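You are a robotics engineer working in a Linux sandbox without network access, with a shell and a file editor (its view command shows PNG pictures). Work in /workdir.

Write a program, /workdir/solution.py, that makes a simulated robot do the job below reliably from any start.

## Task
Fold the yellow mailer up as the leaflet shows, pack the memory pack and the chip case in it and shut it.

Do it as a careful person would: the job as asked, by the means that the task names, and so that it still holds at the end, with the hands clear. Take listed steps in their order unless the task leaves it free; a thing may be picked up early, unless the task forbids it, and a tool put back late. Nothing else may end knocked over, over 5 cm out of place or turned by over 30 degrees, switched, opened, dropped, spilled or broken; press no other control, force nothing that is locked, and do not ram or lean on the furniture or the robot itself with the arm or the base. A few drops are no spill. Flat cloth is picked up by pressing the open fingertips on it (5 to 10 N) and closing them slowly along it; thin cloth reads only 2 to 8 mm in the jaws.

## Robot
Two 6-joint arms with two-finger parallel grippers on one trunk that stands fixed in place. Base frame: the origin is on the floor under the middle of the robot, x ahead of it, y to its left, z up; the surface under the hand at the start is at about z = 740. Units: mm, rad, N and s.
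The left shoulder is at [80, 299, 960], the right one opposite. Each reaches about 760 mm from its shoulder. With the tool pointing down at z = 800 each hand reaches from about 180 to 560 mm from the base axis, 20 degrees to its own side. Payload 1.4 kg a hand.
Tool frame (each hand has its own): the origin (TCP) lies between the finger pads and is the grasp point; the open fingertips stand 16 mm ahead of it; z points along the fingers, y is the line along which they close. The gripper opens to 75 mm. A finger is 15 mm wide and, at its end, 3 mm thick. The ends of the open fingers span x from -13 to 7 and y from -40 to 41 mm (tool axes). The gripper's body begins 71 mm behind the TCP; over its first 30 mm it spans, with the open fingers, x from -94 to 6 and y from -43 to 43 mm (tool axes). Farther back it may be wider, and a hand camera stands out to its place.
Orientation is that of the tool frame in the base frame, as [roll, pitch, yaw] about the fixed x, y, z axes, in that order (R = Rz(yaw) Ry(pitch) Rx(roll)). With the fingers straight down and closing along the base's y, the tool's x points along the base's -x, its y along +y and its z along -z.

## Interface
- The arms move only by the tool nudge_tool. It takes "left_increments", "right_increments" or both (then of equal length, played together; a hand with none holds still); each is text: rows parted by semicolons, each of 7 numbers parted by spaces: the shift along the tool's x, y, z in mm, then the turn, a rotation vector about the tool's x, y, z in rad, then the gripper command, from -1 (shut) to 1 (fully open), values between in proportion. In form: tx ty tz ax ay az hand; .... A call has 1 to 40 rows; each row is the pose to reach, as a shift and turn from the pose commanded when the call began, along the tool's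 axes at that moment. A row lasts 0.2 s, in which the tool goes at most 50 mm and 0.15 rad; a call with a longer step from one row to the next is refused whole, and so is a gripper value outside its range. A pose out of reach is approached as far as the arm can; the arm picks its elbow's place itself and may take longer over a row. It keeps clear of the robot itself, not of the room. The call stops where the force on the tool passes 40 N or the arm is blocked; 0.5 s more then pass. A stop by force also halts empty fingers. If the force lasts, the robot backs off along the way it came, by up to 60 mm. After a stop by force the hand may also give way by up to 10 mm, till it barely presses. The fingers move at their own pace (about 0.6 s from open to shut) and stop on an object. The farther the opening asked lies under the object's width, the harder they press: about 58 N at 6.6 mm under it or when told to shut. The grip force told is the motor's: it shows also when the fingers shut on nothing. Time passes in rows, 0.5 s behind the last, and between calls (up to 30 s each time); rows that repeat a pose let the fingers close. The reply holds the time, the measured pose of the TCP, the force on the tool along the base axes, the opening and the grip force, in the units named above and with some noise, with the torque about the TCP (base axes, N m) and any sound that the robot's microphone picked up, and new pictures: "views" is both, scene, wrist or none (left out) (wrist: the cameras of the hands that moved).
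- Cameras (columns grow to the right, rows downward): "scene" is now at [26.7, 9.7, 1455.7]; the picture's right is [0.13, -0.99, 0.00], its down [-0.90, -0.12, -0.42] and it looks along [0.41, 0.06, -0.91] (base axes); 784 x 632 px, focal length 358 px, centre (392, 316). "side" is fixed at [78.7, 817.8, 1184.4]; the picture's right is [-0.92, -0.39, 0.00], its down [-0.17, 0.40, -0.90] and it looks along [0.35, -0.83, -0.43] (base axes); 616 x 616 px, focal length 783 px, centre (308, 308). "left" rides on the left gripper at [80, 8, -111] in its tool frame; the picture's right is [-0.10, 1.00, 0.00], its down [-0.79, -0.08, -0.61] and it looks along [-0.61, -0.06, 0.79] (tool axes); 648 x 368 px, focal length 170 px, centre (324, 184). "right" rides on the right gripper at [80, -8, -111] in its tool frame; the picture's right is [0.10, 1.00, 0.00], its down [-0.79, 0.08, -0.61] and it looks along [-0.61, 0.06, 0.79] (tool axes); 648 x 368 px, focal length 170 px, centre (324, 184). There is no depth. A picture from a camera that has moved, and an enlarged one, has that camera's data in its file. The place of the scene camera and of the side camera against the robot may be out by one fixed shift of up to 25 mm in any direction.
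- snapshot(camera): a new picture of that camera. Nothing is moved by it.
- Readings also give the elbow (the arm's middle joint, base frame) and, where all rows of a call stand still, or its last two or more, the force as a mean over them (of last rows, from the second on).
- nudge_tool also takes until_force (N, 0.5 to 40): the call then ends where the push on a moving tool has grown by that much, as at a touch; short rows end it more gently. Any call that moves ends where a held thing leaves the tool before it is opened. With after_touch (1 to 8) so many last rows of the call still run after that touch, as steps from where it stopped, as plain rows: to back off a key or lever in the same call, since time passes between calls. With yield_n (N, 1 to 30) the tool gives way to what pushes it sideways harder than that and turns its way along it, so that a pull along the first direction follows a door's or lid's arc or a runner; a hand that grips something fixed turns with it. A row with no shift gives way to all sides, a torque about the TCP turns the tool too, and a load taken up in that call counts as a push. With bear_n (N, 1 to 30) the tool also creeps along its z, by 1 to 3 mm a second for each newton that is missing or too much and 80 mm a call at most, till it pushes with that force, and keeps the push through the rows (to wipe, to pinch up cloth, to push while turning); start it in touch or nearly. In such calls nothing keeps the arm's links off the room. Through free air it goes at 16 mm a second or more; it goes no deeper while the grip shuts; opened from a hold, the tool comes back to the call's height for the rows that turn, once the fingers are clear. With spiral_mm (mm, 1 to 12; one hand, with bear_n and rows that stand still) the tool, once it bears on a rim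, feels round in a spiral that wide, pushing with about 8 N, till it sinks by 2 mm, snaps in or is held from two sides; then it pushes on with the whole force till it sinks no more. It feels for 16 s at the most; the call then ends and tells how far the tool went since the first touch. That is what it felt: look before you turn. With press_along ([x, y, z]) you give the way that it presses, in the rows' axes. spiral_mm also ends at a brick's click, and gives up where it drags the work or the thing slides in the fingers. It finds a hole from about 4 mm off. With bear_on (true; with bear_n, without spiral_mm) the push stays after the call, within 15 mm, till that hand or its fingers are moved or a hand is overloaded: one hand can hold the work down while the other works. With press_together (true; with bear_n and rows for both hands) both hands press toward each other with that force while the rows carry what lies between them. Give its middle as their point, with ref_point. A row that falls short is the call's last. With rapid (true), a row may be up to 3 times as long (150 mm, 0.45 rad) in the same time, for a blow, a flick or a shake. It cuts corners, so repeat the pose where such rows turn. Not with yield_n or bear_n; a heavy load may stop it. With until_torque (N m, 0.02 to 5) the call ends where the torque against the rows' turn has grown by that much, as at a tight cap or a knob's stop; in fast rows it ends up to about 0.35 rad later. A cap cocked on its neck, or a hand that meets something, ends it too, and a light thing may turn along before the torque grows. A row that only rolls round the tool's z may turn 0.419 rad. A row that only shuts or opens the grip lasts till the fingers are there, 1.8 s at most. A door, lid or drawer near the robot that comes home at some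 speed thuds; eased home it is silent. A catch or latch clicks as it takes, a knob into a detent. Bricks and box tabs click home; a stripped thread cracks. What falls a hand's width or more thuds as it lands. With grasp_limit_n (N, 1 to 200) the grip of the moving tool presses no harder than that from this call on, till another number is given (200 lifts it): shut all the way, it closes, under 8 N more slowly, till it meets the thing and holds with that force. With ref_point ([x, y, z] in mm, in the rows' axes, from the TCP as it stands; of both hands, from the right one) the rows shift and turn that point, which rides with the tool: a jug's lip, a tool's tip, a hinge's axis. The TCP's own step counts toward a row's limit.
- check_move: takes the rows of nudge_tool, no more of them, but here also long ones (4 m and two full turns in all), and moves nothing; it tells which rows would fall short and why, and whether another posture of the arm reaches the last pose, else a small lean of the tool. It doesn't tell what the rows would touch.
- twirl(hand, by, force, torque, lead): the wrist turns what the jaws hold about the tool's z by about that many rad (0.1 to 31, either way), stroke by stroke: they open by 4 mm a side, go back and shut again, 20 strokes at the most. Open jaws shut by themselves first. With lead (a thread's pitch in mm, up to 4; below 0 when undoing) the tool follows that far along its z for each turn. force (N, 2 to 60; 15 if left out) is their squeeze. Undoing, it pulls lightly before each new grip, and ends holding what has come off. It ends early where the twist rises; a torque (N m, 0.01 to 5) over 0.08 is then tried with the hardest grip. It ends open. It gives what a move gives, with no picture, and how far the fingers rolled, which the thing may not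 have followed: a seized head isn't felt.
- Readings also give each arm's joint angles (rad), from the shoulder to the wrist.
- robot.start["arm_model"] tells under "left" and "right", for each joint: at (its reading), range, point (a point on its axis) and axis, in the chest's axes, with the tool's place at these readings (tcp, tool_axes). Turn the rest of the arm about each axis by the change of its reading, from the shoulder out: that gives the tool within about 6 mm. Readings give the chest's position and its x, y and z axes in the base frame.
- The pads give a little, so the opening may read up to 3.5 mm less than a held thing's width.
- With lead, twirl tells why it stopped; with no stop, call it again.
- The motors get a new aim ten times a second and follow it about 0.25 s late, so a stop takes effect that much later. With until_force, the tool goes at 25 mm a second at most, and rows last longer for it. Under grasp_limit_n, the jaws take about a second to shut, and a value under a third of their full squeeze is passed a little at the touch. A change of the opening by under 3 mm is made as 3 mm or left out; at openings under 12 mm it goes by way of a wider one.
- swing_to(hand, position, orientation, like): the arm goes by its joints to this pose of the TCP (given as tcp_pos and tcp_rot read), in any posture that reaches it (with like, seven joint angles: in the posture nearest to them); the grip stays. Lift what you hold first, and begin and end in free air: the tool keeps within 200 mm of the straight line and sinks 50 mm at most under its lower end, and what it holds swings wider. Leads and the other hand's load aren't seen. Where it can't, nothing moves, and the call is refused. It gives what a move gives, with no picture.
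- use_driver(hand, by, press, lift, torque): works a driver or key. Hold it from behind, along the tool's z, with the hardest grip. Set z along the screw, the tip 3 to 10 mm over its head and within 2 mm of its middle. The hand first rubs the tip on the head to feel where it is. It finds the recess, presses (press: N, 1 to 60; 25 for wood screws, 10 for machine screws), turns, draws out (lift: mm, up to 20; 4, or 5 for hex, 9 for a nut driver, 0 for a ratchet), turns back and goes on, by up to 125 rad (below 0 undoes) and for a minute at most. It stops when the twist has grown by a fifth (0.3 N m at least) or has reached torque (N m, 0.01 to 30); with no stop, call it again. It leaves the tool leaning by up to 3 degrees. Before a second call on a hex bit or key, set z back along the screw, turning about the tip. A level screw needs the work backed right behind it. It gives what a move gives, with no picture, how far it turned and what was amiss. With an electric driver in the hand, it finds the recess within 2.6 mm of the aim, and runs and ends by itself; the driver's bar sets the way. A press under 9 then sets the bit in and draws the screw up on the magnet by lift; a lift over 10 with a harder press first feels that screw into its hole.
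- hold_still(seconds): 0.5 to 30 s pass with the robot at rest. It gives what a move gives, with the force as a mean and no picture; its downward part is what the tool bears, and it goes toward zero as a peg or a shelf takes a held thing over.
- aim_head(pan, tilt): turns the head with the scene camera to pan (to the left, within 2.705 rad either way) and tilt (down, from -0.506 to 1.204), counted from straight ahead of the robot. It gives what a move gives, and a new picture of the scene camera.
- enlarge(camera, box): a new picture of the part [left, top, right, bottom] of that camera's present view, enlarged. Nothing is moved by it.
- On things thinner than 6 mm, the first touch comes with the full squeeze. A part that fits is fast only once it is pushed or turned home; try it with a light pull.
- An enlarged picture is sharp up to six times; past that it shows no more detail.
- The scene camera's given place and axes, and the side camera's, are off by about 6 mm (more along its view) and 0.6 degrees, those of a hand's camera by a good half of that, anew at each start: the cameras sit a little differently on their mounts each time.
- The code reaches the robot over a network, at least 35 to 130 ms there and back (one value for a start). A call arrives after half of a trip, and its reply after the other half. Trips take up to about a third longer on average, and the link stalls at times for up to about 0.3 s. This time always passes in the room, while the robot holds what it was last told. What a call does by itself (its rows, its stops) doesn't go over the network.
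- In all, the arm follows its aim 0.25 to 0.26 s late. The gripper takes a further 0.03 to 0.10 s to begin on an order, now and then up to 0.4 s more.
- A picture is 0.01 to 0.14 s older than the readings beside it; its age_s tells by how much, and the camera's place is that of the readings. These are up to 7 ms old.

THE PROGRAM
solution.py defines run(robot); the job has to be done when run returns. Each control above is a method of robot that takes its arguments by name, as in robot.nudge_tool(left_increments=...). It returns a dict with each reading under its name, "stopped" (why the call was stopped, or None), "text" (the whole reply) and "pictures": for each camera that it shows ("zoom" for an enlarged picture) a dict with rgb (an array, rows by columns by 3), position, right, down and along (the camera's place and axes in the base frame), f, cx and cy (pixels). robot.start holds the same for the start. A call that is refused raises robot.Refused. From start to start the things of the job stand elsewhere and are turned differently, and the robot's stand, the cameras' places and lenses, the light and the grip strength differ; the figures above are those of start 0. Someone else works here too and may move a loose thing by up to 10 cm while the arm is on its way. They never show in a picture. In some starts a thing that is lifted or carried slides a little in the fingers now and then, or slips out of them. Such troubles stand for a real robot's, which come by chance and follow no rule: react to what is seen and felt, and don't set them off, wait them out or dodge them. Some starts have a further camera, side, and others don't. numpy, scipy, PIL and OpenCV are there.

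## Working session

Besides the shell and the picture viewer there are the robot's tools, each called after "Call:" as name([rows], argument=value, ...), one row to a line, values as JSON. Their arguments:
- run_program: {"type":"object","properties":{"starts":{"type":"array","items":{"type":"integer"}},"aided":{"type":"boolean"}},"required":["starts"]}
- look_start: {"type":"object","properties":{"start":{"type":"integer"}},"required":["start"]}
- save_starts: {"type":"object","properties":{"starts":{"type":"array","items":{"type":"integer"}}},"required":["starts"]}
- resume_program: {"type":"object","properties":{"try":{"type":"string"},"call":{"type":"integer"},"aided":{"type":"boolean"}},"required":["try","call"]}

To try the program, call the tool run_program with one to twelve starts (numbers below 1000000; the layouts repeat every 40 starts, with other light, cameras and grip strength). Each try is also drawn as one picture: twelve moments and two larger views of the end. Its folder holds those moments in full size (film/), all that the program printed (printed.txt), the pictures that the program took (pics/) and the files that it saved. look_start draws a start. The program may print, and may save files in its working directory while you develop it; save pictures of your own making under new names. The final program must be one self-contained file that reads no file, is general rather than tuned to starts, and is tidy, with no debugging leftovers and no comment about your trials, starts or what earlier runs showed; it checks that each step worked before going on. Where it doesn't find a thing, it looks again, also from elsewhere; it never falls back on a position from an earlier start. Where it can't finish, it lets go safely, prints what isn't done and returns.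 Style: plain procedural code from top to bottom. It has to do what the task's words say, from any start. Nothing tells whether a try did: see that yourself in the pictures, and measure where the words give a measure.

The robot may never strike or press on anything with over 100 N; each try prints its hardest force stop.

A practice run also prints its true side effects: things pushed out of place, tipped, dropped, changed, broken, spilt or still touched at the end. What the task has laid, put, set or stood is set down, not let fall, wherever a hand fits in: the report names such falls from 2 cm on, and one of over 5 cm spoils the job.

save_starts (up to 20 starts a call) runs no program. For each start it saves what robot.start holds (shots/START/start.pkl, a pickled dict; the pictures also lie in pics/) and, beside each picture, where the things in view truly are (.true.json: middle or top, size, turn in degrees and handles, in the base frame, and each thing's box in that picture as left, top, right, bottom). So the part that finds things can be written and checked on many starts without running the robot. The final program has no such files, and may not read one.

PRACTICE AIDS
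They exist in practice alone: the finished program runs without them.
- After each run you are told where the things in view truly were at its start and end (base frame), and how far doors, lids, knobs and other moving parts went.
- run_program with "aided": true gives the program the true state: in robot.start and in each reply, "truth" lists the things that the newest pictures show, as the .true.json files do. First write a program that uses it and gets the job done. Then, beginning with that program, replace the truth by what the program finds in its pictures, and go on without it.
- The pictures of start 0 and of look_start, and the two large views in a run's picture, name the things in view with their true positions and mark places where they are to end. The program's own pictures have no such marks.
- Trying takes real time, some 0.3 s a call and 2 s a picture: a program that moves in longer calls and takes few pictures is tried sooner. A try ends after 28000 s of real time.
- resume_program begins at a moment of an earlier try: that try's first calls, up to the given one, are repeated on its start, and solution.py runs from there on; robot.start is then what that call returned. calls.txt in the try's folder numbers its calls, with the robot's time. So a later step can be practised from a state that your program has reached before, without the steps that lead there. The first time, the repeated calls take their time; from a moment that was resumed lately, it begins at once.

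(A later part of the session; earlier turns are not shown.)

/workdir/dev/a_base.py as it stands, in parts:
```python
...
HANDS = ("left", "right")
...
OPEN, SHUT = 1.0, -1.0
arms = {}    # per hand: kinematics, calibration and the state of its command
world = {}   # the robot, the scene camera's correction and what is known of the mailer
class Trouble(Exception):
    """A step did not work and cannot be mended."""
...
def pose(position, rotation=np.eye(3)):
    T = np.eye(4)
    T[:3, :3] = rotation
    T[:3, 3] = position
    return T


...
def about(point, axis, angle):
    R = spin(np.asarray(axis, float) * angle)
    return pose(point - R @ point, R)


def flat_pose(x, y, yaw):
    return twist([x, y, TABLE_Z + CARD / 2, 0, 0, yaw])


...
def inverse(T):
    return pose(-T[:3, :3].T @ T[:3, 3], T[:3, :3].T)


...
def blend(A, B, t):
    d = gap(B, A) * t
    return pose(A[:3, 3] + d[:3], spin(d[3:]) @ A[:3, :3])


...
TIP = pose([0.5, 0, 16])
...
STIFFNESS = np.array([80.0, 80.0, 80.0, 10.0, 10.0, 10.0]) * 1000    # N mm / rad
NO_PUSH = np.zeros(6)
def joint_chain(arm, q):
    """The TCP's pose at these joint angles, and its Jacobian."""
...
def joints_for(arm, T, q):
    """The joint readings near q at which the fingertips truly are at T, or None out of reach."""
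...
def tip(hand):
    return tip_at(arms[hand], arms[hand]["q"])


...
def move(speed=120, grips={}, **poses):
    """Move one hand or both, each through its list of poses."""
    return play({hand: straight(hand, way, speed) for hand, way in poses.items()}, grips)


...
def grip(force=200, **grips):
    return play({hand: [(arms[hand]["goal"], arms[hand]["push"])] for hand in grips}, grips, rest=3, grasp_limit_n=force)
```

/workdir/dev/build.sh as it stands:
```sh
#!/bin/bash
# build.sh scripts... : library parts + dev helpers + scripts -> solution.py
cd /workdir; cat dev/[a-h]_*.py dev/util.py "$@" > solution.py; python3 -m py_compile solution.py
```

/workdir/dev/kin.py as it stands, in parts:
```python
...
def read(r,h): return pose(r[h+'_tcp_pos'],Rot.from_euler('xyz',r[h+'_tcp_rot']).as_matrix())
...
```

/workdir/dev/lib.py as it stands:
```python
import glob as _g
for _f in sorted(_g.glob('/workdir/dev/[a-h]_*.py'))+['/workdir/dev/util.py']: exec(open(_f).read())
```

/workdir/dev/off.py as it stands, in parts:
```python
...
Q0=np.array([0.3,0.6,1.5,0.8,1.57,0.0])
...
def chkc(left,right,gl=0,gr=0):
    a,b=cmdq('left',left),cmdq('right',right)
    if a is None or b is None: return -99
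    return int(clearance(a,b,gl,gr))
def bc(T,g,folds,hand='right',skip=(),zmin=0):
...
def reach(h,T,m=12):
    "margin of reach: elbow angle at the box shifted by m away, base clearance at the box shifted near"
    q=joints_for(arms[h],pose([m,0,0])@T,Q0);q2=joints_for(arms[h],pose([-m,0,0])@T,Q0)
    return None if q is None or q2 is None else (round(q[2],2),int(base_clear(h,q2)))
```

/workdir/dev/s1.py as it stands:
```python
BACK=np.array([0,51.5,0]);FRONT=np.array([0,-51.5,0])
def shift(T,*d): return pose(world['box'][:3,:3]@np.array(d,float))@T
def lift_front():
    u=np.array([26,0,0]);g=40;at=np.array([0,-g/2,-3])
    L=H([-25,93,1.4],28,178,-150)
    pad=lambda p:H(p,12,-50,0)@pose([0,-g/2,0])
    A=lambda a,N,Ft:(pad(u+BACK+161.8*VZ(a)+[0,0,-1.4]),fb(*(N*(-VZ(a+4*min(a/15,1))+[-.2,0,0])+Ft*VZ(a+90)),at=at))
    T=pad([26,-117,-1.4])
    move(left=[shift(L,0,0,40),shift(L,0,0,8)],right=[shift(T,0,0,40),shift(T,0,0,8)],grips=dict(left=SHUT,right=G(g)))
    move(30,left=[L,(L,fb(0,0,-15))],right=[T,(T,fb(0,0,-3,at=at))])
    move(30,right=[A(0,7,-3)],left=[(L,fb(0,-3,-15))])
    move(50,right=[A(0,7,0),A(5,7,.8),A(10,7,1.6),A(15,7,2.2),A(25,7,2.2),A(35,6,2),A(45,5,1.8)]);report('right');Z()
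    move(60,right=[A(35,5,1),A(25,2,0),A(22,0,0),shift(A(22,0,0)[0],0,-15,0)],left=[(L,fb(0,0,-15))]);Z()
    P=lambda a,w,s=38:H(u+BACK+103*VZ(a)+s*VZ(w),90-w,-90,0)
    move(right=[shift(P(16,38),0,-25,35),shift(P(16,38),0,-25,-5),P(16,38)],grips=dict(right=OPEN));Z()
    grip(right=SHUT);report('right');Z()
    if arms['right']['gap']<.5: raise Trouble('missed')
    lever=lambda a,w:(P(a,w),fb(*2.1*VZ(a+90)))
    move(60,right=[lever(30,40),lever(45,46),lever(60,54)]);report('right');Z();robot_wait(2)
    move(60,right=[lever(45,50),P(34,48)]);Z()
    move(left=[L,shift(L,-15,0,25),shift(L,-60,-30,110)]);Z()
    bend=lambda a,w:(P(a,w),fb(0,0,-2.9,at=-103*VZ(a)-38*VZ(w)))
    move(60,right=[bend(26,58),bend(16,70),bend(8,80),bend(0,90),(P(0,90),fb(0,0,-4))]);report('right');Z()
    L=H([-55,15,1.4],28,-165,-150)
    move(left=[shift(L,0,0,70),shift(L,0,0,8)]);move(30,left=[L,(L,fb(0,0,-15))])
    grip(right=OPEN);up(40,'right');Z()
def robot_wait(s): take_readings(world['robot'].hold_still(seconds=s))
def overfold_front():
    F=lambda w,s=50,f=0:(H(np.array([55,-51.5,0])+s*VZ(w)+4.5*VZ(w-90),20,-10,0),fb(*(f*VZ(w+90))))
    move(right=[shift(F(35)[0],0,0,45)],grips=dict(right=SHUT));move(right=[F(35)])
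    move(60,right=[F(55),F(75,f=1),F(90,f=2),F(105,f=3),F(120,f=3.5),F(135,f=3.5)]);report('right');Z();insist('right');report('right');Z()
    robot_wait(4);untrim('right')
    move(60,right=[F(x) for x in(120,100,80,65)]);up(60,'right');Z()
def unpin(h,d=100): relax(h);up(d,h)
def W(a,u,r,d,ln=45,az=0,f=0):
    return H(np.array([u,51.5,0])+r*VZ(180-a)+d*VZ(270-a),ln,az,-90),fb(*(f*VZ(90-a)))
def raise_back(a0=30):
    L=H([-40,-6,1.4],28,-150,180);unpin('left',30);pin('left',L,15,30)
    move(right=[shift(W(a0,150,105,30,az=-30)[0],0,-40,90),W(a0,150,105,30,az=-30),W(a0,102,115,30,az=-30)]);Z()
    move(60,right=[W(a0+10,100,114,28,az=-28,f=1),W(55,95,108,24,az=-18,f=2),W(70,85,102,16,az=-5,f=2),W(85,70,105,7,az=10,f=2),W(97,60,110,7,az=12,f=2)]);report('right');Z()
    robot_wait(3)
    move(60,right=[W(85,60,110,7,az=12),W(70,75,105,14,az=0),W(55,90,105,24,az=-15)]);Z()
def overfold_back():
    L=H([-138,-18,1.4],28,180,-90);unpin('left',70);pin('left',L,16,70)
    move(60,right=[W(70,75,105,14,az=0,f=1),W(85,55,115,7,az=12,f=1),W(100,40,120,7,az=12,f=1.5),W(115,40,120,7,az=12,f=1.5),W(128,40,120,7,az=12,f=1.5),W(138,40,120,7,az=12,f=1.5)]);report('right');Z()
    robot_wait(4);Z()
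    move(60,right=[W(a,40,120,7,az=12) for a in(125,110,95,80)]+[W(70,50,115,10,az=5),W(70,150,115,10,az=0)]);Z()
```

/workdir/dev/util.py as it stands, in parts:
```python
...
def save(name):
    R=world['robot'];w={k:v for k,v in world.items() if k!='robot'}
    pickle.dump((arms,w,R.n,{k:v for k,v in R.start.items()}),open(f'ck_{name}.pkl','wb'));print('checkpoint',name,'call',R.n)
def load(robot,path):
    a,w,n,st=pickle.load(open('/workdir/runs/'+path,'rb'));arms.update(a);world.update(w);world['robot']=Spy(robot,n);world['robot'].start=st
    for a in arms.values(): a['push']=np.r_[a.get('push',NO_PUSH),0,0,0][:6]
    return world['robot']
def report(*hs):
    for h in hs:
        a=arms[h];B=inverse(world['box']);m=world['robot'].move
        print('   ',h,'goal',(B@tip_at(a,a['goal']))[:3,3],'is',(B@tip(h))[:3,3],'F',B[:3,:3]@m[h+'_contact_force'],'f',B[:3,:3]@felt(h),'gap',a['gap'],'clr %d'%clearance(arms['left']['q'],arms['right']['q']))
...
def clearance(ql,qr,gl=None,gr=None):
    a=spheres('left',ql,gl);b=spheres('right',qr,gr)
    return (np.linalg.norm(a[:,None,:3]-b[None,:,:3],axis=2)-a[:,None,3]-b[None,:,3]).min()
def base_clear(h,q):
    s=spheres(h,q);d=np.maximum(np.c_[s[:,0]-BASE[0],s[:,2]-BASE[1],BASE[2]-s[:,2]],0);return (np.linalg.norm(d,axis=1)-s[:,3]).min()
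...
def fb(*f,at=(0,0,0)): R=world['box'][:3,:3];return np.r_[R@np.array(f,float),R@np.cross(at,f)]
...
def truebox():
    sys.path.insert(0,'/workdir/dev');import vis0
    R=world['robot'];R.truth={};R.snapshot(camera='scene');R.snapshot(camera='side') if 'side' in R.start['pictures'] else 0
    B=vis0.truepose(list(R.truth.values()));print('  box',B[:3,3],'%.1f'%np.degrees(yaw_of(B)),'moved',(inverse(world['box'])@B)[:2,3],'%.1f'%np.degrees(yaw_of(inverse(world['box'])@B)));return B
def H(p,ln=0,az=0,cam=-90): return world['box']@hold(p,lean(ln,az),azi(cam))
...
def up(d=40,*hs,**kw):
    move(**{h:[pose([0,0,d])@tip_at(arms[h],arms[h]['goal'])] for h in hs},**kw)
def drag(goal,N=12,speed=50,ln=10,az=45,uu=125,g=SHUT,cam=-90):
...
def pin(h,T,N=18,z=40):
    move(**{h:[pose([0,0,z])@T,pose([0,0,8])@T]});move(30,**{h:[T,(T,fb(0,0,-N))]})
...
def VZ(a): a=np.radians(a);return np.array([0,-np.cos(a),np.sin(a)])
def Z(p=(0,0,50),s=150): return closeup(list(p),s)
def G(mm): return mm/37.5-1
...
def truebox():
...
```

Call:
resume_program(try="032_start3", call=73, aided=true)

```text
start 3: the program ran to its end; ended at 189 s after 50 calls; force stops 0; side effects: mailer back is still touched; picture: runs/045_start3/film.png
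truly, at the start (base frame, mm): yellow mailer middle [456.0, -36.0, 741.0], turned -83.0 degrees; memory pack middle [476.0, 263.0, 748.0], turned 97.0 degrees; yellow mailer inside top [460.0, -35.0, 743.0], turned -83.0 degrees; chip case middle [499.0, -374.0, 748.0], turned 36.0 degrees; yellow mailer left inner wall middle [434.0, 148.0, 741.0], turned to -0.0 degrees (shut 90.0, open 0.0); yellow mailer right inner wall middle [479.0, -220.0, 741.0], turned to -0.0 degrees (shut 90.0, open 0.0)
truly, at the end (base frame, mm): yellow mailer middle [388.0, -1.0, 742.0], turned -88.0 degrees; memory pack middle [476.0, 263.0, 748.0], turned 97.0 degrees; yellow mailer inside top [392.0, -1.0, 743.0], turned -88.0 degrees; chip case middle [499.0, -374.0, 748.0], turned 36.0 degrees; yellow mailer back wall middle [469.0, 2.0, 741.0], turned to 0.1 degrees (shut 90.0, open 0.0); yellow mailer front wall middle [308.0, -3.0, 742.0], turned to 1.2 degrees (shut 90.0, open 0.0); yellow mailer lid middle [549.0, 4.0, 742.0], turned to 0.2 degrees (shut 90.0, open 0.0); yellow mailer left back ear middle [465.0, 111.0, 742.0], turned to 0.2 degrees (shut 90.0, open 0.0); yellow mailer left lid wing middle [546.0, 105.0, 742.0], turned to 0.3 degrees (shut 90.0, open 0.0); yellow mailer right front ear middle [312.0, -113.0, 742.0], turned to 0.1 degrees (shut 90.0, open 0.0); yellow mailer left outer wall middle [385.0, 120.0, 742.0], turned to 0.5 degrees (shut 90.0, open 0.0); yellow mailer left front ear middle [306.0, 107.0, 742.0], turned to 0.2 degrees (shut 90.0, open 0.0); yellow mailer tuck flap middle [624.0, 6.0, 742.0], turned to 0.0 degrees (shut 90.0, open 0.0); yellow mailer right back ear middle [471.0, -108.0, 742.0], turned to 0.1 degrees (shut 90.0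, open 0.0); yellow mailer right outer wall middle [392.0, -121.0, 742.0], turned to 0.1 degrees (shut 90.0, open 0.0); yellow mailer right lid wing middle [552.0, -97.0, 742.0], turned to 0.1 degrees (shut 90.0, open 0.0)
truly, parts that move: yellow mailer left inner wall turns from 90 (shut) to 0 (open) degrees: -0 at the start, -0 to -0 on the way, 0 at the end; yellow mailer right inner wall turns from 90 (shut) to 0 (open) degrees: -0 at the start, -0 to -0 on the way, -0 at the end; yellow mailer right outer wall turns from 90 (shut) to 0 (open) degrees: 0 at the start, 0 to 0.1 on the way, 0.1 at the end; yellow mailer left outer wall turns from 90 (shut) to 0 (open) degrees: -0 at the start, -0 to 0.5 on the way, 0.5 at the end; yellow mailer right wall top turns from 90 (shut) to 0 (open) degrees: 1.1 at the start, 1.1 to 1.1 on the way, 1.1 at the end; yellow mailer left wall top turns from 90 (shut) to 0 (open) degrees: 1 at the start, 1 to 1 on the way, 1 at the end; yellow mailer right back ear turns from 90 (shut) to 0 (open) degrees: 0.1 at the start, 0.1 to 0.1 on the way, 0.1 at the end; yellow mailer left back ear turns from 90 (shut) to 0 (open) degrees: 0.2 at the start, 0.2 to 0.2 on the way, 0.2 at the end
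40 12 -50 3 7 0
     pad [  27.8 -120.1    0.5]
     pad [  26.4 -108.8    0.9]
     pad [  26.3 -106.1   26. ]
  Z79 bw=7.5 fw=2.6 llw=0.3 low=0.4
40 12 -50 3 7 0
     pad [  25.6 -119.2    0.4]
     pad [  23.3 -108.8    1.1]
     pad [  23.  -106.1   25.8]
  Z85 bw=7.7 fw=2.7 llw=0.3 low=0.4
40 12 -50 3 7 1
     pad [  28.3 -118.6    0.6]
     pad [  26.3 -109.1    1.2]
     pad [  26.2 -108.9    1.5]
     pad [  25.9 -106.2   25.4]
  Z92 bw=7.5 fw=2.6 llw=0.3 low=0.5
40 12 -50 5 5 0
     pad [  27.  -118.7    0.4]
     pad [  26.5 -116.     0.3]
     pad [  25.4 -106.9   25.9]
  Z98 bw=7.9 fw=2.6 llw=0.3 low=0.5
40 9 -20 3 7 0
     pad [  26.7 -117.8    0.7]
     pad [  23.5 -108.8    0.5]
     pad [  23.2 -106.    25.3]
  Z104 bw=7.2 fw=2.5 llw=0.3 low=0.5
40 9 -20 3 5 0
     pad [  28.4 -120.2    0.5]
     pad [  24.6 -109.4    1.1]
     pad [  24.6 -106.5   25.8]
  Z110 bw=7.4 fw=2.5 llw=0.3 low=0.5
40 16 -60 3 7 0
     pad [  27.8 -120.5    0.7]
     pad [  25.5 -109.2    1.4]
     pad [  25.4 -106.6   25.1]
  Z116 bw=7.4 fw=2.5 llw=0.3 low=0.5
40 16 -60 3 5 0
     pad [  27.6 -119.6    0.7]
     pad [  24.5 -109.8    1.4]
     pad [  24.3 -106.5   27.8]
  Z122 bw=8.2 fw=2.8 llw=0.3 low=0.5
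```

```bash
cd /workdir; cat > dev/x2.py <<'EOF'
def run(robot):
    robot=load(robot,'032_start3/ck_flat.pkl')
    u=np.array([26,0,0])
    L=H([-25,93,1.4],28,178,-150)
    g,ln,az,dn,N=40,12,-50,3,7
    at=np.array([0,-g/2,-3])
    pad=lambda p:H(p,ln,az,0)@pose([0,-g/2,0])
    A=lambda a,N,Ft:(pad(u+BACK+161.8*VZ(a)+[0,0,-1.4]),fb(*(N*(-VZ(a+4*min(a/15,1))+[-.2,0,0])+Ft*VZ(a+90)),at=at))
    T=pad([26,-117,-1.4])
    def rep():
        X=inverse(world['box'])@tip('right')@pose([0,g/2,0]);p=X[:3,3]-BACK;print('     pad',X[:3,3],'r %.1f a %.1f'%(np.hypot(p[1],p[2]),np.degrees(np.arctan2(p[2],-p[1]))),'lean',np.degrees(np.arcsin(X[:2,2])),'tw',np.degrees(np.arcsin(X[1,0])).round(1))
    move(left=[shift(L,0,0,40),shift(L,0,0,8)],right=[shift(T,0,0,40),shift(T,0,0,8)],grips=dict(left=SHUT,right=G(g)))
    move(30,left=[L,(L,fb(0,0,-15))],right=[T,(T,fb(0,0,-3,at=at))])
    move(30,right=[A(0,N,-dn)],left=[(L,fb(0,-3,-15))]);rep()
    move(50,right=[A(0,N,0),A(5,N,.8),A(10,N,1.6)]);rep();Z([26,-110,25],40)
    for a in(13,16,20,25,30,35,40):
        move(50,right=[A(a,N,2.2)]);rep();Z(u+BACK+161.8*VZ(a),15)
EOF
dev/build.sh dev/s1.py dev/x2.py
```

```text
(no output)
```

Call:
resume_program(try="032_start3", call=73, aided=true)

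```text
start 3: the program ran to its end; ended at 134 s after 20 calls; force stops 0; side effects: mailer back is still touched; picture: runs/046_start3/film.png
truly, at the start (base frame, mm): yellow mailer middle [456.0, -36.0, 741.0], turned -83.0 degrees; memory pack middle [476.0, 263.0, 748.0], turned 97.0 degrees; yellow mailer inside top [460.0, -35.0, 743.0], turned -83.0 degrees; chip case middle [499.0, -374.0, 748.0], turned 36.0 degrees; yellow mailer left inner wall middle [434.0, 148.0, 741.0], turned to -0.0 degrees (shut 90.0, open 0.0); yellow mailer right inner wall middle [479.0, -220.0, 741.0], turned to -0.0 degrees (shut 90.0, open 0.0)
truly, at the end (base frame, mm): yellow mailer middle [388.0, 0.0, 742.0], turned -88.0 degrees; memory pack middle [476.0, 263.0, 748.0], turned 97.0 degrees; yellow mailer inside top [392.0, 0.0, 743.0], turned -88.0 degrees; chip case middle [499.0, -374.0, 748.0], turned 36.0 degrees; yellow mailer back wall middle [469.0, 2.0, 741.0], turned to 0.2 degrees (shut 90.0, open 0.0); yellow mailer lid middle [549.0, 4.0, 742.0], turned to 0.3 degrees (shut 90.0, open 0.0); yellow mailer left back ear middle [465.0, 112.0, 742.0], turned to 0.2 degrees (shut 90.0, open 0.0); yellow mailer left lid wing middle [546.0, 105.0, 742.0], turned to 0.3 degrees (shut 90.0, open 0.0); yellow mailer left outer wall middle [385.0, 120.0, 742.0], turned to 0.4 degrees (shut 90.0, open 0.0); yellow mailer front wall middle [307.0, -3.0, 742.0], turned to 0.1 degrees (shut 90.0, open 0.0); yellow mailer tuck flap middle [624.0, 6.0, 742.0], turned to 0.0 degrees (shut 90.0, open 0.0); yellow mailer right back ear middle [471.0, -108.0, 742.0], turned to 0.1 degrees (shut 90.0, open 0.0); yellow mailer right lid wing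 middle [552.0, -97.0, 742.0], turned to 0.1 degrees (shut 90.0, open 0.0); yellow mailer left wall top middle [384.0, 153.0, 742.0], turned to 1.0 degrees (shut 90.0, open 0.0); yellow mailer right outer wall middle [391.0, -121.0, 742.0], turned to 0.1 degrees (shut 90.0, open 0.0); yellow mailer right front ear middle [312.0, -113.0, 742.0], turned to 0.0 degrees (shut 90.0, open 0.0)
truly, parts that move: yellow mailer left inner wall turns from 90 (shut) to 0 (open) degrees: -0 at the start, -0 to -0 on the way, 0 at the end; yellow mailer right inner wall turns from 90 (shut) to 0 (open) degrees: -0 at the start, -0 to -0 on the way, -0 at the end; yellow mailer right outer wall turns from 90 (shut) to 0 (open) degrees: 0 at the start, 0 to 0.2 on the way, 0.1 at the end; yellow mailer left outer wall turns from 90 (shut) to 0 (open) degrees: -0 at the start, -0 to 0.4 on the way, 0.4 at the end; yellow mailer right wall top turns from 90 (shut) to 0 (open) degrees: 1.1 at the start, 1.1 to 1.1 on the way, 1.1 at the end; yellow mailer left wall top turns from 90 (shut) to 0 (open) degrees: 1 at the start, 1 to 1 on the way, 1 at the end; yellow mailer right back ear turns from 90 (shut) to 0 (open) degrees: 0.1 at the start, 0.1 to 0.1 on the way, 0.1 at the end; yellow mailer left back ear turns from 90 (shut) to 0 (open) degrees: 0.2 at the start, 0.2 to 0.2 on the way, 0.2 at the end
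     pad [  26.  -108.8    0.9] r 160.3 a 0.3 lean [-7.4  9.8] tw 0.9
     pad [  25.5 -106.4   25.1] r 159.8 a 9.0 lean [-7.6  9.9] tw 0.8
  Z79 bw=7.2 fw=2.5 llw=0.3 low=0.4 lwt=1
     pad [  25.8 -104.6   34.2] r 159.8 a 12.3 lean [-7.5  9.8] tw 0.8
  Z81 bw=9.8 fw=3.9 llw=0.3 low=0.4 lwt=1
     pad [  26.  -102.8   41. ] r 159.6 a 14.9 lean [-7.5  9.9] tw 0.7
  Z83 bw=11.8 fw=4.9 llw=0.3 low=0.4 lwt=1 lid=0.3
     pad [  3.5 -57.3  71.8] r 130.4 a 33.4 lean [-12.5  18. ] tw 2.1
  Z85 llw=0.3 low=0.4 lid=0.3
     pad [  1.7 -50.1  80.1] r 129.4 a 38.3 lean [-12.8  18.3] tw 2.3
  Z87 llw=0.3 low=0.4 lwt=1 lid=0.3
     pad [  3.9 -44.9  91.4] r 132.8 a 43.5 lean [-12.1  18. ] tw 2.3
  Z89 llw=0.3 low=0.4 lwt=1 lid=0.3
     pad [  6.6 -38.4 100.1] r 134.5 a 48.1 lean [-11.6  18.1] tw 2.1
  Z91 llw=0.3 low=0.4 lwt=1 lid=0.3
     pad [  8.4 -31.8 111.6] r 139.2 a 53.3 lean [-11.3  17.6] tw 2.0
  Z93 llw=0.3 low=0.4 lwt=1 lid=0.3
```

```bash
cd /workdir; cat > /tmp/t.py <<'EOF'
exec(open('/workdir/dev/off.py').read());exec(open('/workdir/dev/s1.py').read())
world['box']=B=flat_pose(393,0,-np.pi/2)
def tilt(a): return B@about(BACK,[-1,0,0],np.radians(a))
res=[]
for ul,up_ in((26,-10),(26,-25),(50,10),(-20,-60)):
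 for az in(178,160,145):
  for cam in(-150,-125,-100):
    L=(H([up_,98,1.4],28,az,cam),fb(0,-3,-16))
    rc=reach('left',L[0])
    if rc is None: continue
    for g,ln in((30,9),):
        u=np.array([ul,0,0]);at=[0,-g/2,-3];k=(up_-ul)/210
        c=[chkc(L,(H(u+BACK+161.8*VZ(a),ln,-90,0)@pose([0,-g/2,0]),fb(*(N*(-VZ(a+4)+[k*.6,0,0])+2*VZ(a+90)),at=at)),0,g) for a,N in((0,10),(20,10),(35,9))]
        world['box']=tilt(55);b=bc(L[0],0,dict(back=55),'left',('back','lid','table'));world['box']=B
        print(ul,up_,az,cam,rc,c,int(b))
EOF
python3 /tmp/t.py
```

```text
26 -10 178 -150 (np.float64(0.65), 263) [28, 14, 14] 35
26 -10 178 -125 (np.float64(0.45), 247) [34, 24, 27] 19
26 -10 178 -100 (np.float64(0.43), 237) [28, 34, 38] 15
26 -25 178 -150 (np.float64(0.74), 270) [36, 23, 22] 35
26 -25 178 -125 (np.float64(0.59), 246) [44, 32, 33] 19
26 -25 178 -100 (np.float64(0.57), 236) [37, 42, 44] 15
50 10 178 -150 (np.float64(0.45), 253) [29, 24, 30] 35
-20 -60 178 -150 (np.float64(0.89), 271) [35, 10, 0] 17
-20 -60 178 -125 (np.float64(0.77), 246) [38, 16, 8] 18
-20 -60 178 -100 (np.float64(0.74), 236) [29, 25, 19] 14
```

```bash
cd /workdir; cat > /tmp/t.py <<'EOF'
exec(open('/workdir/dev/off.py').read());exec(open('/workdir/dev/s1.py').read())
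P=lambda a,w,s=38,uu=26:H(np.array([uu,0,0])+BACK+103*VZ(a)+s*VZ(w),90-w,-90,0)
for yaw in(-75,-60,-45):
 for x,y in((370,0),(400,0),(370,50),(400,50)):
  world['box']=B=flat_pose(x,y,np.radians(yaw))
  res=[]
  ul,up_=26,5
  for az in(178,155,130,105):
   for cam in(150,180,-150,-120):
    L=(H([up_,92,1.4],28,az,cam),fb(0,-4,-16))
    rc=reach('left',L[0])
    if rc is None or rc[0]<.7: continue
    g,ln=50,7
    u=np.array([ul,0,0]);at=[0,-g/2,-3];k=(up_-ul)/210
    c=[chkc(L,(H(u+BACK+161.8*VZ(a),ln,-90,0)@pose([0,-g/2,0]),fb(*(N*(-VZ(a+4)+[k*.6,0,0])+2*VZ(a+90)),at=at)),0,g) for a,N in((0,10),(20,10),(40,9))]
    res.append((min(c),az,cam,float(rc[0]),c))
  print(yaw,x,y,reach('right',shift(P(16,38),0,-25,-5)),reach('right',P(0,90)),sorted(res)[::-1][:2])
EOF
python3 /tmp/t.py
```

```text
-75 370 0 (np.float64(2.56), -7) (np.float64(1.63), 109) [(38, 178, -120, 1.24, [39, 45, 38]), (38, 155, -120, 0.76, [38, 51, 48])]
-75 400 0 (np.float64(2.53), 17) (np.float64(1.5), 137) [(38, 178, -120, 0.98, [44, 44, 38]), (24, 178, -150, 1.01, [30, 28, 24])]
-75 370 50 (np.float64(2.35), -7) (np.float64(1.38), 109) [(27, 155, -120, 0.94, [38, 39, 27]), (21, 178, -120, 1.36, [36, 35, 21])]
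-75 400 50 (np.float64(2.32), 17) (np.float64(1.24), 137) [(25, 178, -120, 1.12, [40, 30, 25]), (11, 178, -150, 1.17, [27, 17, 11])]
-60 370 0 (np.float64(2.81), 0) (np.float64(1.69), 104) [(55, 155, -150, 1.24, [55, 71, 62]), (55, 130, 180, 0.78, [56, 64, 55])]
-60 400 0 (np.float64(2.75), 27) (np.float64(1.56), 133) [(57, 155, -150, 0.98, [57, 73, 60]), (53, 178, -120, 1.35, [53, 70, 54])]
-60 370 50 (np.float64(2.62), 0) (np.float64(1.46), 104) [(50, 130, -120, 0.83, [50, 72, 61]), (48, 130, -150, 0.85, [69, 61, 48])]
-60 400 50 (np.float64(2.57), 27) (np.float64(1.32), 133) [(48, 155, -150, 1.11, [54, 58, 48]), (47, 178, -120, 1.44, [47, 61, 52])]
-45 370 0 (np.float64(2.91), 20) (np.float64(1.73), 106) [(70, 130, -150, 1.22, [70, 85, 96]), (65, 155, -150, 1.57, [65, 83, 83])]
-45 400 0 (np.float64(2.82), 48) (np.float64(1.6), 135) [(71, 130, -150, 0.95, [71, 87, 96]), (67, 155, -150, 1.38, [67, 86, 80])]
-45 370 50 (np.float64(2.76), 19) (np.float64(1.51), 106) [(73, 105, -150, 0.78, [73, 88, 77]), (67, 130, -150, 1.3, [67, 80, 79])]
-45 400 50 (np.float64(2.68), 49) (np.float64(1.37), 135) [(69, 130, -150, 1.05, [69, 83, 82]), (61, 155, -150, 1.46, [61, 79, 77])]
```

```bash
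cd /workdir; python3 - <<'EOF'
s=open('dev/s1.py').read()
a=s.index('def lift_front');b=s.index('def robot_wait')
s=s[:a]+'''def lift_front(N=10):
    u=np.array([24,0,0]);g=60;at=np.array([0,-g/2,-3])
    L=H([8,90,1.4],28,140,-150)
    pad=lambda p:H(p,5,-90,0)@pose([0,-g/2,0])
    A=lambda a,N,Ft:(pad(u+BACK+161.8*VZ(a)+[0,0,-1.4]),fb(*(N*(-VZ(a+4*min(a/15,1))+[-.04,0,0])+Ft*VZ(a+90)),at=at))
    T=pad([24,-117,-1.4])
    move(left=[shift(L,0,0,40),shift(L,0,0,8)],right=[shift(T,0,0,40),shift(T,0,0,8)],grips=dict(left=SHUT,right=G(g)))
    move(30,left=[L,(L,fb(0,0,-16))],right=[T,(T,fb(0,0,-3,at=at))])
    move(30,right=[A(0,N,-3)],left=[(L,fb(0,-4,-16))]);report(*HANDS)
    move(70,right=[A(0,N,0),A(5,N,.8),A(10,N,1.6),A(15,N,2.2),A(25,N,2.2),A(35,N-1,2),A(45,N-2,1.8)]);report(*HANDS);Z()
    move(70,right=[A(35,5,1),A(25,2,0),A(22,0,0),shift(A(22,0,0)[0],0,-15,0)],left=[(L,fb(0,0,-16))]);Z()
    P=lambda a,w,s=38:H(u+BACK+103*VZ(a)+s*VZ(w),90-w,-90,0)
    move(right=[shift(P(16,38),0,-25,35),shift(P(16,38),0,-25,-5),P(16,38)],grips=dict(right=OPEN));Z()
    grip(right=SHUT);report('right');Z()
    if arms['right']['gap']<.5: raise Trouble('missed')
    lever=lambda a,w:(P(a,w),fb(*2.1*VZ(a+90)))
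    move(60,right=[lever(30,40),lever(45,46),lever(60,54)]);report('right');Z();robot_wait(2)
    move(60,right=[lever(45,50),P(34,48)]);Z()
    move(left=[L,shift(L,-15,0,25),shift(L,-110,0,110)]);Z()
    bend=lambda a,w:(P(a,w),fb(0,0,-2.9,at=-103*VZ(a)-38*VZ(w)))
    move(60,right=[bend(26,58),bend(16,70),bend(8,80),bend(1,90)]);report('right');Z()
    move(left=[pose([330,300,900],np.diag([-1.,1,-1]))])
    B=world['box'];goal=flat_pose(390,0,-np.pi/2);way=[]
    for t in np.linspace(.25,1,4): world['box']=blend(B,goal,t);way.append(P(1,90))
    move(80,right=way+[(P(0,90),fb(0,0,-3))]);report('right');Z();truebox()
    L=H([-55,15,1.4],28,-165,-150)
    move(left=[shift(L,0,0,70),shift(L,0,0,8)]);move(30,left=[L,(L,fb(0,0,-15))])
    grip(right=OPEN);up(40,'right');Z()
'''+s[b:]
open('dev/s1.py','w').write(s)
EOF
cat > dev/x2.py <<'EOF'
def run(robot):
    robot=load(robot,'032_start3/ck_flat.pkl')
    drag(flat_pose(400,0,np.radians(-48)));save('flat')
    lift_front();world['box']=truebox();save('a')
    overfold_front();save('b')
    raise_back();save('c')
    overfold_back();truebox();save('d')
EOF
dev/build.sh dev/s1.py dev/x2.py
```

```text
(no output)
```

Call:
resume_program(try="032_start3", call=73, aided=true)

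```text
start 3: the program crashed; ended at 167 s after 33 calls; force stops 0; side effects: mailer front is still touched; picture: runs/047_start3/film.png
truly, at the start (base frame, mm): yellow mailer middle [456.0, -36.0, 741.0], turned -83.0 degrees; memory pack middle [476.0, 263.0, 748.0], turned 97.0 degrees; yellow mailer inside top [460.0, -35.0, 743.0], turned -83.0 degrees; chip case middle [499.0, -374.0, 748.0], turned 36.0 degrees; yellow mailer left inner wall middle [434.0, 148.0, 741.0], turned to -0.0 degrees (shut 90.0, open 0.0); yellow mailer right inner wall middle [479.0, -220.0, 741.0], turned to -0.0 degrees (shut 90.0, open 0.0)
truly, at the end (base frame, mm): yellow mailer middle [399.0, 2.0, 742.0], turned -88.0 degrees; memory pack middle [474.0, 275.0, 748.0], turned 97.0 degrees; yellow mailer inside top [403.0, 2.0, 743.0], turned -88.0 degrees; chip case middle [499.0, -374.0, 748.0], turned 36.0 degrees; yellow mailer front wall middle [346.0, 0.0, 771.0], turned to 87.8 degrees (shut 90.0, open 0.0); yellow mailer right front ear middle [349.0, -110.0, 769.0], turned to 0.2 degrees (shut 90.0, open 0.0); yellow mailer left front ear middle [343.0, 110.0, 770.0], turned to 0.2 degrees (shut 90.0, open 0.0); yellow mailer left wall top middle [395.0, 155.0, 743.0], turned to 0.6 degrees (shut 90.0, open 0.0); yellow mailer left outer wall middle [395.0, 122.0, 742.0], turned to 0.7 degrees (shut 90.0, open 0.0); yellow mailer left inner wall middle [394.0, 187.0, 744.0], turned to -0.0 degrees (shut 90.0, open 0.0); yellow mailer right outer wall middle [402.0, -119.0, 742.0], turned to 0.9 degrees (shut 90.0, open 0.0); yellow mailer back wall middle [477.0, 4.0, 754.0], turned to 23.7 degrees (shut 90.0, open 0.0); yellow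 mailer left back ear middle [473.0, 114.0, 753.0], turned to 0.2 degrees (shut 90.0, open 0.0); yellow mailer right wall top middle [403.0, -152.0, 742.0], turned to 1.1 degrees (shut 90.0, open 0.0); yellow mailer right back ear middle [479.0, -106.0, 753.0], turned to 0.2 degrees (shut 90.0, open 0.0); yellow mailer right inner wall middle [404.0, -183.0, 743.0], turned to 0.0 degrees (shut 90.0, open 0.0)
truly, parts that move: yellow mailer left inner wall turns from 90 (shut) to 0 (open) degrees: -0 at the start, -0 to -0 on the way, -0 at the end; yellow mailer right inner wall turns from 90 (shut) to 0 (open) degrees: -0 at the start, -0 to -0 on the way, 0 at the end; yellow mailer right outer wall turns from 90 (shut) to 0 (open) degrees: 0 at the start, -0.1 to 2.1 on the way, 0.9 at the end; yellow mailer left outer wall turns from 90 (shut) to 0 (open) degrees: -0 at the start, -0.1 to 2.3 on the way, 0.7 at the end; yellow mailer right wall top turns from 90 (shut) to 0 (open) degrees: 1.1 at the start, 1.1 to 1.2 on the way, 1.1 at the end; yellow mailer left wall top turns from 90 (shut) to 0 (open) degrees: 1 at the start, 0.6 to 1 on the way, 0.6 at the end; yellow mailer right back ear turns from 90 (shut) to 0 (open) degrees: 0.1 at the start, 0.1 to 0.2 on the way, 0.2 at the end; yellow mailer left back ear turns from 90 (shut) to 0 (open) degrees: 0.2 at the start, 0.2 to 0.2 on the way, 0.2 at the end
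.8  8. ] 29.6 res 0.3
checkpoint flat call 79
    left goal [ 8.  90.   1.4] is [ 5.1 89.5  0.4] F [-3.2  1.  19.4] f [ -0.1  -4.3 -16.2] gap 0.0 clr 125
    right goal [ 24.  -80.4   1.2] is [ 23.7 -77.1   3.2] F [  0.4 -17.2   4.9] f [-0.1  9.7 -2.9] gap 61.2 clr 125
    left goal [ 8.  90.   1.4] is [ 5.1 89.7  0.5] F [-3.4  0.8 19. ] f [  0.   -4.4 -16.5] gap 0.0 clr 65
    right goal [ 24.  -33.  115.6] is [ 24.7 -35.7 111.7] F [  2.1 -15.6   3.1] f [-0.4  6.9 -4.1] gap 60.8 clr 65
  Z85 bw=39.4 fw=8 low=1.8 lid=0.3 row=1.9
  Z87 bw=13.1 fw=1.1 low=1.8 lid=0.3 row=1.9
  Z89 bw=13.1 fw=1.1 low=1.8 lid=0.3 row=1.9
    right goal [ 24.  -77.5  51.8] is [ 23.  -74.3  54.6] F [ 0.9 -5.2  4.4] f [-0.   0.5 -0.3] gap 2.5 clr 172
  Z91 bw=18.4 fw=18.7 low=2.3 lid=0.3 row=2.1
    right goal [ 24.  -22.3 119.9] is [ 24.  -26.  115.2] F [ 0.7 -9.2 -2.2] f [0.3 2.  0.4] gap 2.5 clr 131
  Z93 bw=54.7 fw=0.5 llw=0.3 low=1.8 lid=0.4 row=1.7
  Z96 bw=35.5 fw=11.7 llw=0.3 low=1.6 lid=0.5 row=1.5
  Z98 bw=35.2 fw=11.7 llw=0.3 low=1 lwt=0.6 lid=0.5 row=0.9 rwt=1.1
    right goal [ 24.  -51.5  39.8] is [ 22.3 -52.6  36.4] F [ 0.2 -7.4  2.5] f [ 0.2 -1.5 -2.6] gap 2.5 clr 83
  Z100 bw=24 fw=88.7 llw=0.3 low=0.9 lwt=0.6 lid=0.4 row=0.9 rwt=1.1
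    right goal [ 24.  -51.5  38. ] is [ 19.7 -46.9  36.7] F [ 4.  -1.6  4.8] f [ 0.3 -0.9 -2.8] gap 2.5 clr 163
  Z103 bw=23.7 fw=87.8 low=0.7 lwt=0.6 row=1 rwt=1.1
  box [398.8   3.  741.4] -88.0 tilt 0 moved [-3.   8.8] 2.0 res 0.3
   call 106 ['left hand out of reach, approached as far as the arm can: row 9 (row 9: the arm would meet the other arm; short by 20.0 mm and 0.087 rad)', 'the right forearm leant on something, up to 7 N']
Traceback (most recent call last):
  File "solution.py", line 651, in run
    lift_front();world['box']=truebox();save('a')
    ~~~~~~~~~~^^
  File "solution.py", line 625, in lift_front
    move(left=[shift(L,0,0,70),shift(L,0,0,8)]);move(30,left=[L,(L,fb(0,0,-15))])
    ~~~~^^^^^^^^^^^^^^^^^^^^^^^^^^^^^^^^^^^^^^^
  File "solution.py", line 229, in move
    return play({hand: straight(hand, way, speed) for hand, way in poses.items()}, grips)
  File "solution.py", line 204, in play
    raise Trouble("the arm was stopped: %s" % reply["stopped"])
<run_path>.Trouble: the arm was stopped: None
```

```bash
cd /workdir; cat > dev/dry.py <<'EOF'
# dry run: exec after off.py and the scripts; checks reach and clearances along the paths
import inspect
LOG=[]
class Fake:
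    n=0;truth={};start={'pictures':{}};Refused=Exception
    def hold_still(s,seconds): return {}
world['robot']=Fake()
FOLDS={}
def play(paths,grips={},rest=1,**o):
    count=max(len(p) for p in paths.values());worst=[999,999,9]
    for h in paths: arms[h]['grip']=grips.get(h,arms[h]['grip'])
    for i in range(count):
        for h,p in paths.items():
            a=arms[h];q,push=p[min(i,len(p)-1)];T,J=joint_chain(a,q+a['offsets'])
            a.update(goal=q,q=q,push=push,gap=2.5,command=q+J.T@np.r_[push[:3],push[3:]+np.cross(T[:3,:3]@TIP[:3,3],push[:3])]/STIFFNESS)
            worst[1]=min(worst[1],base_clear(h,a['command']));worst[2]=min(worst[2],a['command'][2])
        worst[0]=min(worst[0],clearance(arms['left']['command'],arms['right']['command']))
    f=[x for x in inspect.stack() if x.function not in('play','move','pin','up','unpin','swing','grip')][0]
    if worst[0]<42 or worst[1]<22 or worst[2]<.55: print('  !',f.function,f.lineno,list(paths),'clr %d base %d j3 %.2f'%tuple(worst))
    LOG.append(count*.2+.9)
def _no(*a,**k): return None
Z=report=insist=settle=save=closeup=_no
def truebox(): return world['box']
def begin(x,y,yaw):
    world['box']=flat_pose(x,y,np.radians(yaw));LOG.clear()
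    for h,s in zip(HANDS,(1,-1)):
        q=joints_for(arms[h],pose([330,250*s,900],np.diag([-1.,1,-1])),Q0);arms[h].update(q=q,goal=q,command=q,push=NO_PUSH,grip=SHUT)
EOF
python3 - <<'EOF'
s=open('/workdir/dev/s1.py').read()
s=s.replace("""report('right');Z();truebox()
    L=H([-55,15,1.4],28,-165,-150)
    move(left=[shift(L,0,0,70),shift(L,0,0,8)]);move(30,left=[L,(L,fb(0,0,-15))])
    grip(right=OPEN);up(40,'right');Z()
""","""report('right');Z()
    grip(right=OPEN);move(right=[shift(P(0,90),0,0,45),shift(P(0,90),90,-20,80)]);Z()
""").replace("""    move(right=[shift(F(35)[0],0,0,45)],grips""","""    pin('left',H([-55,15,1.4],28,-165,-150),15,70)
    move(right=[shift(F(35)[0],0,0,45)],grips""").replace('a0=30','a0=24')
open('/workdir/dev/s1.py','w').write(s)
EOF
cat > /tmp/t.py <<'EOF'
for f in('off','s1','dry'): exec(compile(open('/workdir/dev/%s.py'%f).read(),f,'exec')) if f!='off' else exec(open('/workdir/dev/off.py').read())
for x,y,yaw in((400,0,-48),):
    begin(x,y,yaw);lift_front()
for x,y,yaw in((390,0,-90),(400,10,-87),(380,-10,-93)):
    print(x,y,yaw);begin(x,y,yaw);overfold_front();raise_back();overfold_back();print(sum(LOG))
EOF
python3 /tmp/t.py
```

```text
390 0 -90
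  ! raise_back 41 ['left'] clr 27 base 169 j3 1.83
53.6
400 10 -87
  ! raise_back 41 ['left'] clr 27 base 177 j3 1.84
  ! overfold_back 50 ['right'] clr 201 base 174 j3 0.42
53.6
380 -10 -93
  ! raise_back 41 ['left'] clr 26 base 160 j3 1.83
53.0
```

```bash
cd /workdir; python3 - <<'EOF'
s=open('/workdir/dev/s1.py').read()
s=s.replace("""    L=H([-40,-6,1.4],28,-150,180);unpin('left',30);pin('left',L,15,30)
    move(right=[shift(W(a0,150,105,30,az=-30)[0],0,-40,90),W(a0,150,105,30,az=-30),W(a0,102,115,30,az=-30)]);Z()
""","""    move(right=[shift(W(a0,150,105,28,az=-30)[0],0,-70,90)])
    L=H([-40,-6,1.4],28,-150,180);unpin('left',30);pin('left',L,15,30)
    move(right=[W(a0,150,105,28,az=-30),W(a0,102,115,28,az=-30)]);Z()
""").replace("[W(70,50,115,10,az=5),W(70,150,115,10,az=0)]","[W(72,60,110,10,az=0),W(72,150,110,10,az=-5)]")
open('/workdir/dev/s1.py','w').write(s)
EOF
python3 /tmp/t.py
cat > dev/x2.py <<'EOF'
def run(robot):
    robot=load(robot,'047_start3/ck_flat.pkl')
    lift_front();world['box']=truebox();save('a')
    overfold_front();save('b')
    raise_back();save('c')
    overfold_back();truebox();save('d')
EOF
dev/build.sh dev/s1.py dev/x2.py
```

```text
390 0 -90
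54.300000000000004
400 10 -87
  ! overfold_back 51 ['right'] clr 201 base 174 j3 0.42
54.300000000000004
380 -10 -93
53.7
```

Call:
resume_program(try="047_start3", call=79, aided=true)

```text
start 3: the program crashed; ended at 236 s after 61 calls; force stops 0; side effects: mailer left side is still touched; picture: runs/048_start3/film.png
truly, at the start (base frame, mm): yellow mailer middle [456.0, -36.0, 741.0], turned -83.0 degrees; memory pack middle [476.0, 263.0, 748.0], turned 97.0 degrees; yellow mailer inside top [460.0, -35.0, 743.0], turned -83.0 degrees; chip case middle [499.0, -374.0, 748.0], turned 36.0 degrees; yellow mailer left inner wall middle [434.0, 148.0, 741.0], turned to -0.0 degrees (shut 90.0, open 0.0); yellow mailer right inner wall middle [479.0, -220.0, 741.0], turned to -0.0 degrees (shut 90.0, open 0.0)
truly, at the end (base frame, mm): yellow mailer middle [412.0, 6.0, 741.0], turned -86.0 degrees; memory pack middle [474.0, 274.0, 748.0], turned 97.0 degrees; yellow mailer inside top [416.0, 6.0, 743.0], turned -86.0 degrees; chip case middle [499.0, -374.0, 748.0], turned 36.0 degrees; yellow mailer left wall top middle [401.0, 159.0, 741.0], turned to 0.8 degrees (shut 90.0, open 0.0); yellow mailer left outer wall middle [403.0, 126.0, 741.0], turned to -0.1 degrees (shut 90.0, open 0.0); yellow mailer left inner wall middle [399.0, 191.0, 742.0], turned to -0.0 degrees (shut 90.0, open 0.0); yellow mailer left front ear middle [346.0, 111.0, 769.0], turned to -0.9 degrees (shut 90.0, open 0.0); yellow mailer front wall middle [354.0, 2.0, 770.0], turned to 76.9 degrees (shut 90.0, open 0.0); yellow mailer right front ear middle [361.0, -108.0, 769.0], turned to -0.9 degrees (shut 90.0, open 0.0); yellow mailer left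 back ear middle [482.0, 121.0, 752.0], turned to 0.2 degrees (shut 90.0, open 0.0); yellow mailer right outer wall middle [420.0, -115.0, 742.0], turned to 0.1 degrees (shut 90.0, open 0.0); yellow mailer right wall top middle [423.0, -147.0, 742.0], turned to 0.8 degrees (shut 90.0, open 0.0); yellow mailer right back ear middle [497.0, -99.0, 752.0], turned to 0.2 degrees (shut 90.0, open 0.0); yellow mailer back wall middle [491.0, 11.0, 752.0], turned to 20.9 degrees (shut 90.0, open 0.0); yellow mailer right inner wall middle [425.0, -179.0, 742.0], turned to -0.0 degrees (shut 90.0, open 0.0)
truly, parts that move: yellow mailer left inner wall turns from 90 (shut) to 0 (open) degrees: -0 at the start, -0 to -0 on the way, -0 at the end; yellow mailer right inner wall turns from 90 (shut) to 0 (open) degrees: -0 at the start, -0 to -0 on the way, -0 at the end; yellow mailer right outer wall turns from 90 (shut) to 0 (open) degrees: 0 at the start, -0.1 to 2 on the way, 0.1 at the end; yellow mailer left outer wall turns from 90 (shut) to 0 (open) degrees: -0 at the start, -0.1 to 2.3 on the way, -0.1 at the end; yellow mailer right wall top turns from 90 (shut) to 0 (open) degrees: 1.1 at the start, 0.8 to 1.2 on the way, 0.8 at the end; yellow mailer left wall top turns from 90 (shut) to 0 (open) degrees: 1 at the start, 0.5 to 1 on the way, 0.8 at the end; yellow mailer right back ear turns from 90 (shut) to 0 (open) degrees: 0.1 at the start, 0.1 to 0.2 on the way, 0.2 at the end; yellow mailer left back ear turns from 90 (shut) to 0 (open) degrees: 0.2 at the start, 0.2 to 0.2 on the way, 0.2 at the end
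.4 row=1.5
  Z98 bw=34.9 fw=12.2 llw=0.3 low=1 lwt=0.6 lid=0.4 row=1 rwt=1.1
    right goal [ 24.  -51.5  39.8] is [ 22.7 -52.9  36.6] F [ 1.  -8.   1.5] f [ 0.1 -1.6 -1.9] gap 2.5 clr 83
  Z100 bw=24.1 fw=88.5 llw=0.3 low=0.9 lwt=0.6 lid=0.4 row=0.9 rwt=1.1
    right goal [ 24.  -51.5  38. ] is [ 19.7 -47.5  36.6] F [ 4.8 -0.7  4.1] f [ 0.3 -0.9 -2.9] gap 2.5 clr 163
  Z103 bw=23.8 fw=87.8 low=0.7 lwt=0.6 row=1 rwt=1.1
  Z106 bw=22.9 fw=48.5 low=0.5 lwt=0.6 row=0.7 rwt=1.1
  box [416.6   2.6 741.4] -88.3 tilt 23 moved [-2.6 26.6] 1.7 res 4.1
checkpoint a call 108
    right goal [ 55.  -19.3  38.5] is [ 58.7 -26.2  35.1] F [ 2.9 -9.8  3.1] f [ 0.   2.6 -0.9] gap 0.0 clr 33
  Z114 bw=22.1 fw=132.8 lwt=0.6 rwt=1
    right goal [ 55.  -19.3  38.5] is [ 57.  -22.3  36.5] F [ 2.5 -8.8  1.8] f [-1.3  4.7 -2.9] gap 0.0 clr 30
  Z118 bw=22.1 fw=134.7 lfe=-0.8 lwt=0.6 rfe=-0.8 rwt=1
  Z122 bw=22.1 fw=79.1 lfe=-0.9 llw=0.3 lwt=0.6 lid=-0.3 rfe=-0.9 rwt=1
checkpoint b call 122
  Z128 bw=20.8 fw=76.9 lfe=-0.9 lwt=0.6 rlw=-3.9
    right goal [ 60.  45. 110.] is [ 57.9  32.5 107.4] F [-1.2 10.4 -1. ] f [0.6 0.2 1. ] gap 0.0 clr 65
  Z130 bw=20.7 fw=76.9 lfe=-0.9 lwt=0.5 rfe=-0.9 rlw=38.9 rwt=0.9
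  Z133 bw=20.7 fw=76.9 lfe=-0.9 lwt=0.5 lid=-0.3 rlw=38.9
checkpoint c call 133
    right goal [ 40.  -33.   85.5] is [ 41.6 -40.5  79.8] F [-0.9  9.1 -2.5] f [-0.1  0.1 -0.4] gap 0.0 clr 195
  Z138 bw=20.9 fw=76.9 lfe=-0.9 lwt=0.8 rfe=-0.9 rwt=0.8
  Z140 bw=20.9 fw=76.9 lfe=-0.9 lwt=0.8 rfe=-0.9 rwt=0.8
Traceback (most recent call last):
  File "solution.py", line 653, in run
    overfold_back();truebox();save('d')
    ~~~~~~~~~~~~~^^
  File "solution.py", line 647, in overfold_back
    move(60,right=[W(a,40,120,7,az=12) for a in(125,110,95,80)]+[W(72,60,110,10,az=0),W(72,150,110,10,az=-5)]);Z()
    ~~~~^^^^^^^^^^^^^^^^^^^^^^^^^^^^^^^^^^^^^^^^^^^^^^^^^^^^^^^^^^^^^^^^^^^^^^^^^^^^^^^^^^^^^^^^^^^^^^^^^^^^^^
  File "solution.py", line 229, in move
    return play({hand: straight(hand, way, speed) for hand, way in poses.items()}, grips)
                       ~~~~~~~~^^^^^^^^^^^^^^^^^^
  File "solution.py", line 221, in straight
    raise Trouble("the %s hand cannot reach %s" % (hand, np.round(T[:3, 3])))
<run_path>.Trouble: the right hand cannot reach [497. -35. 858.]
```

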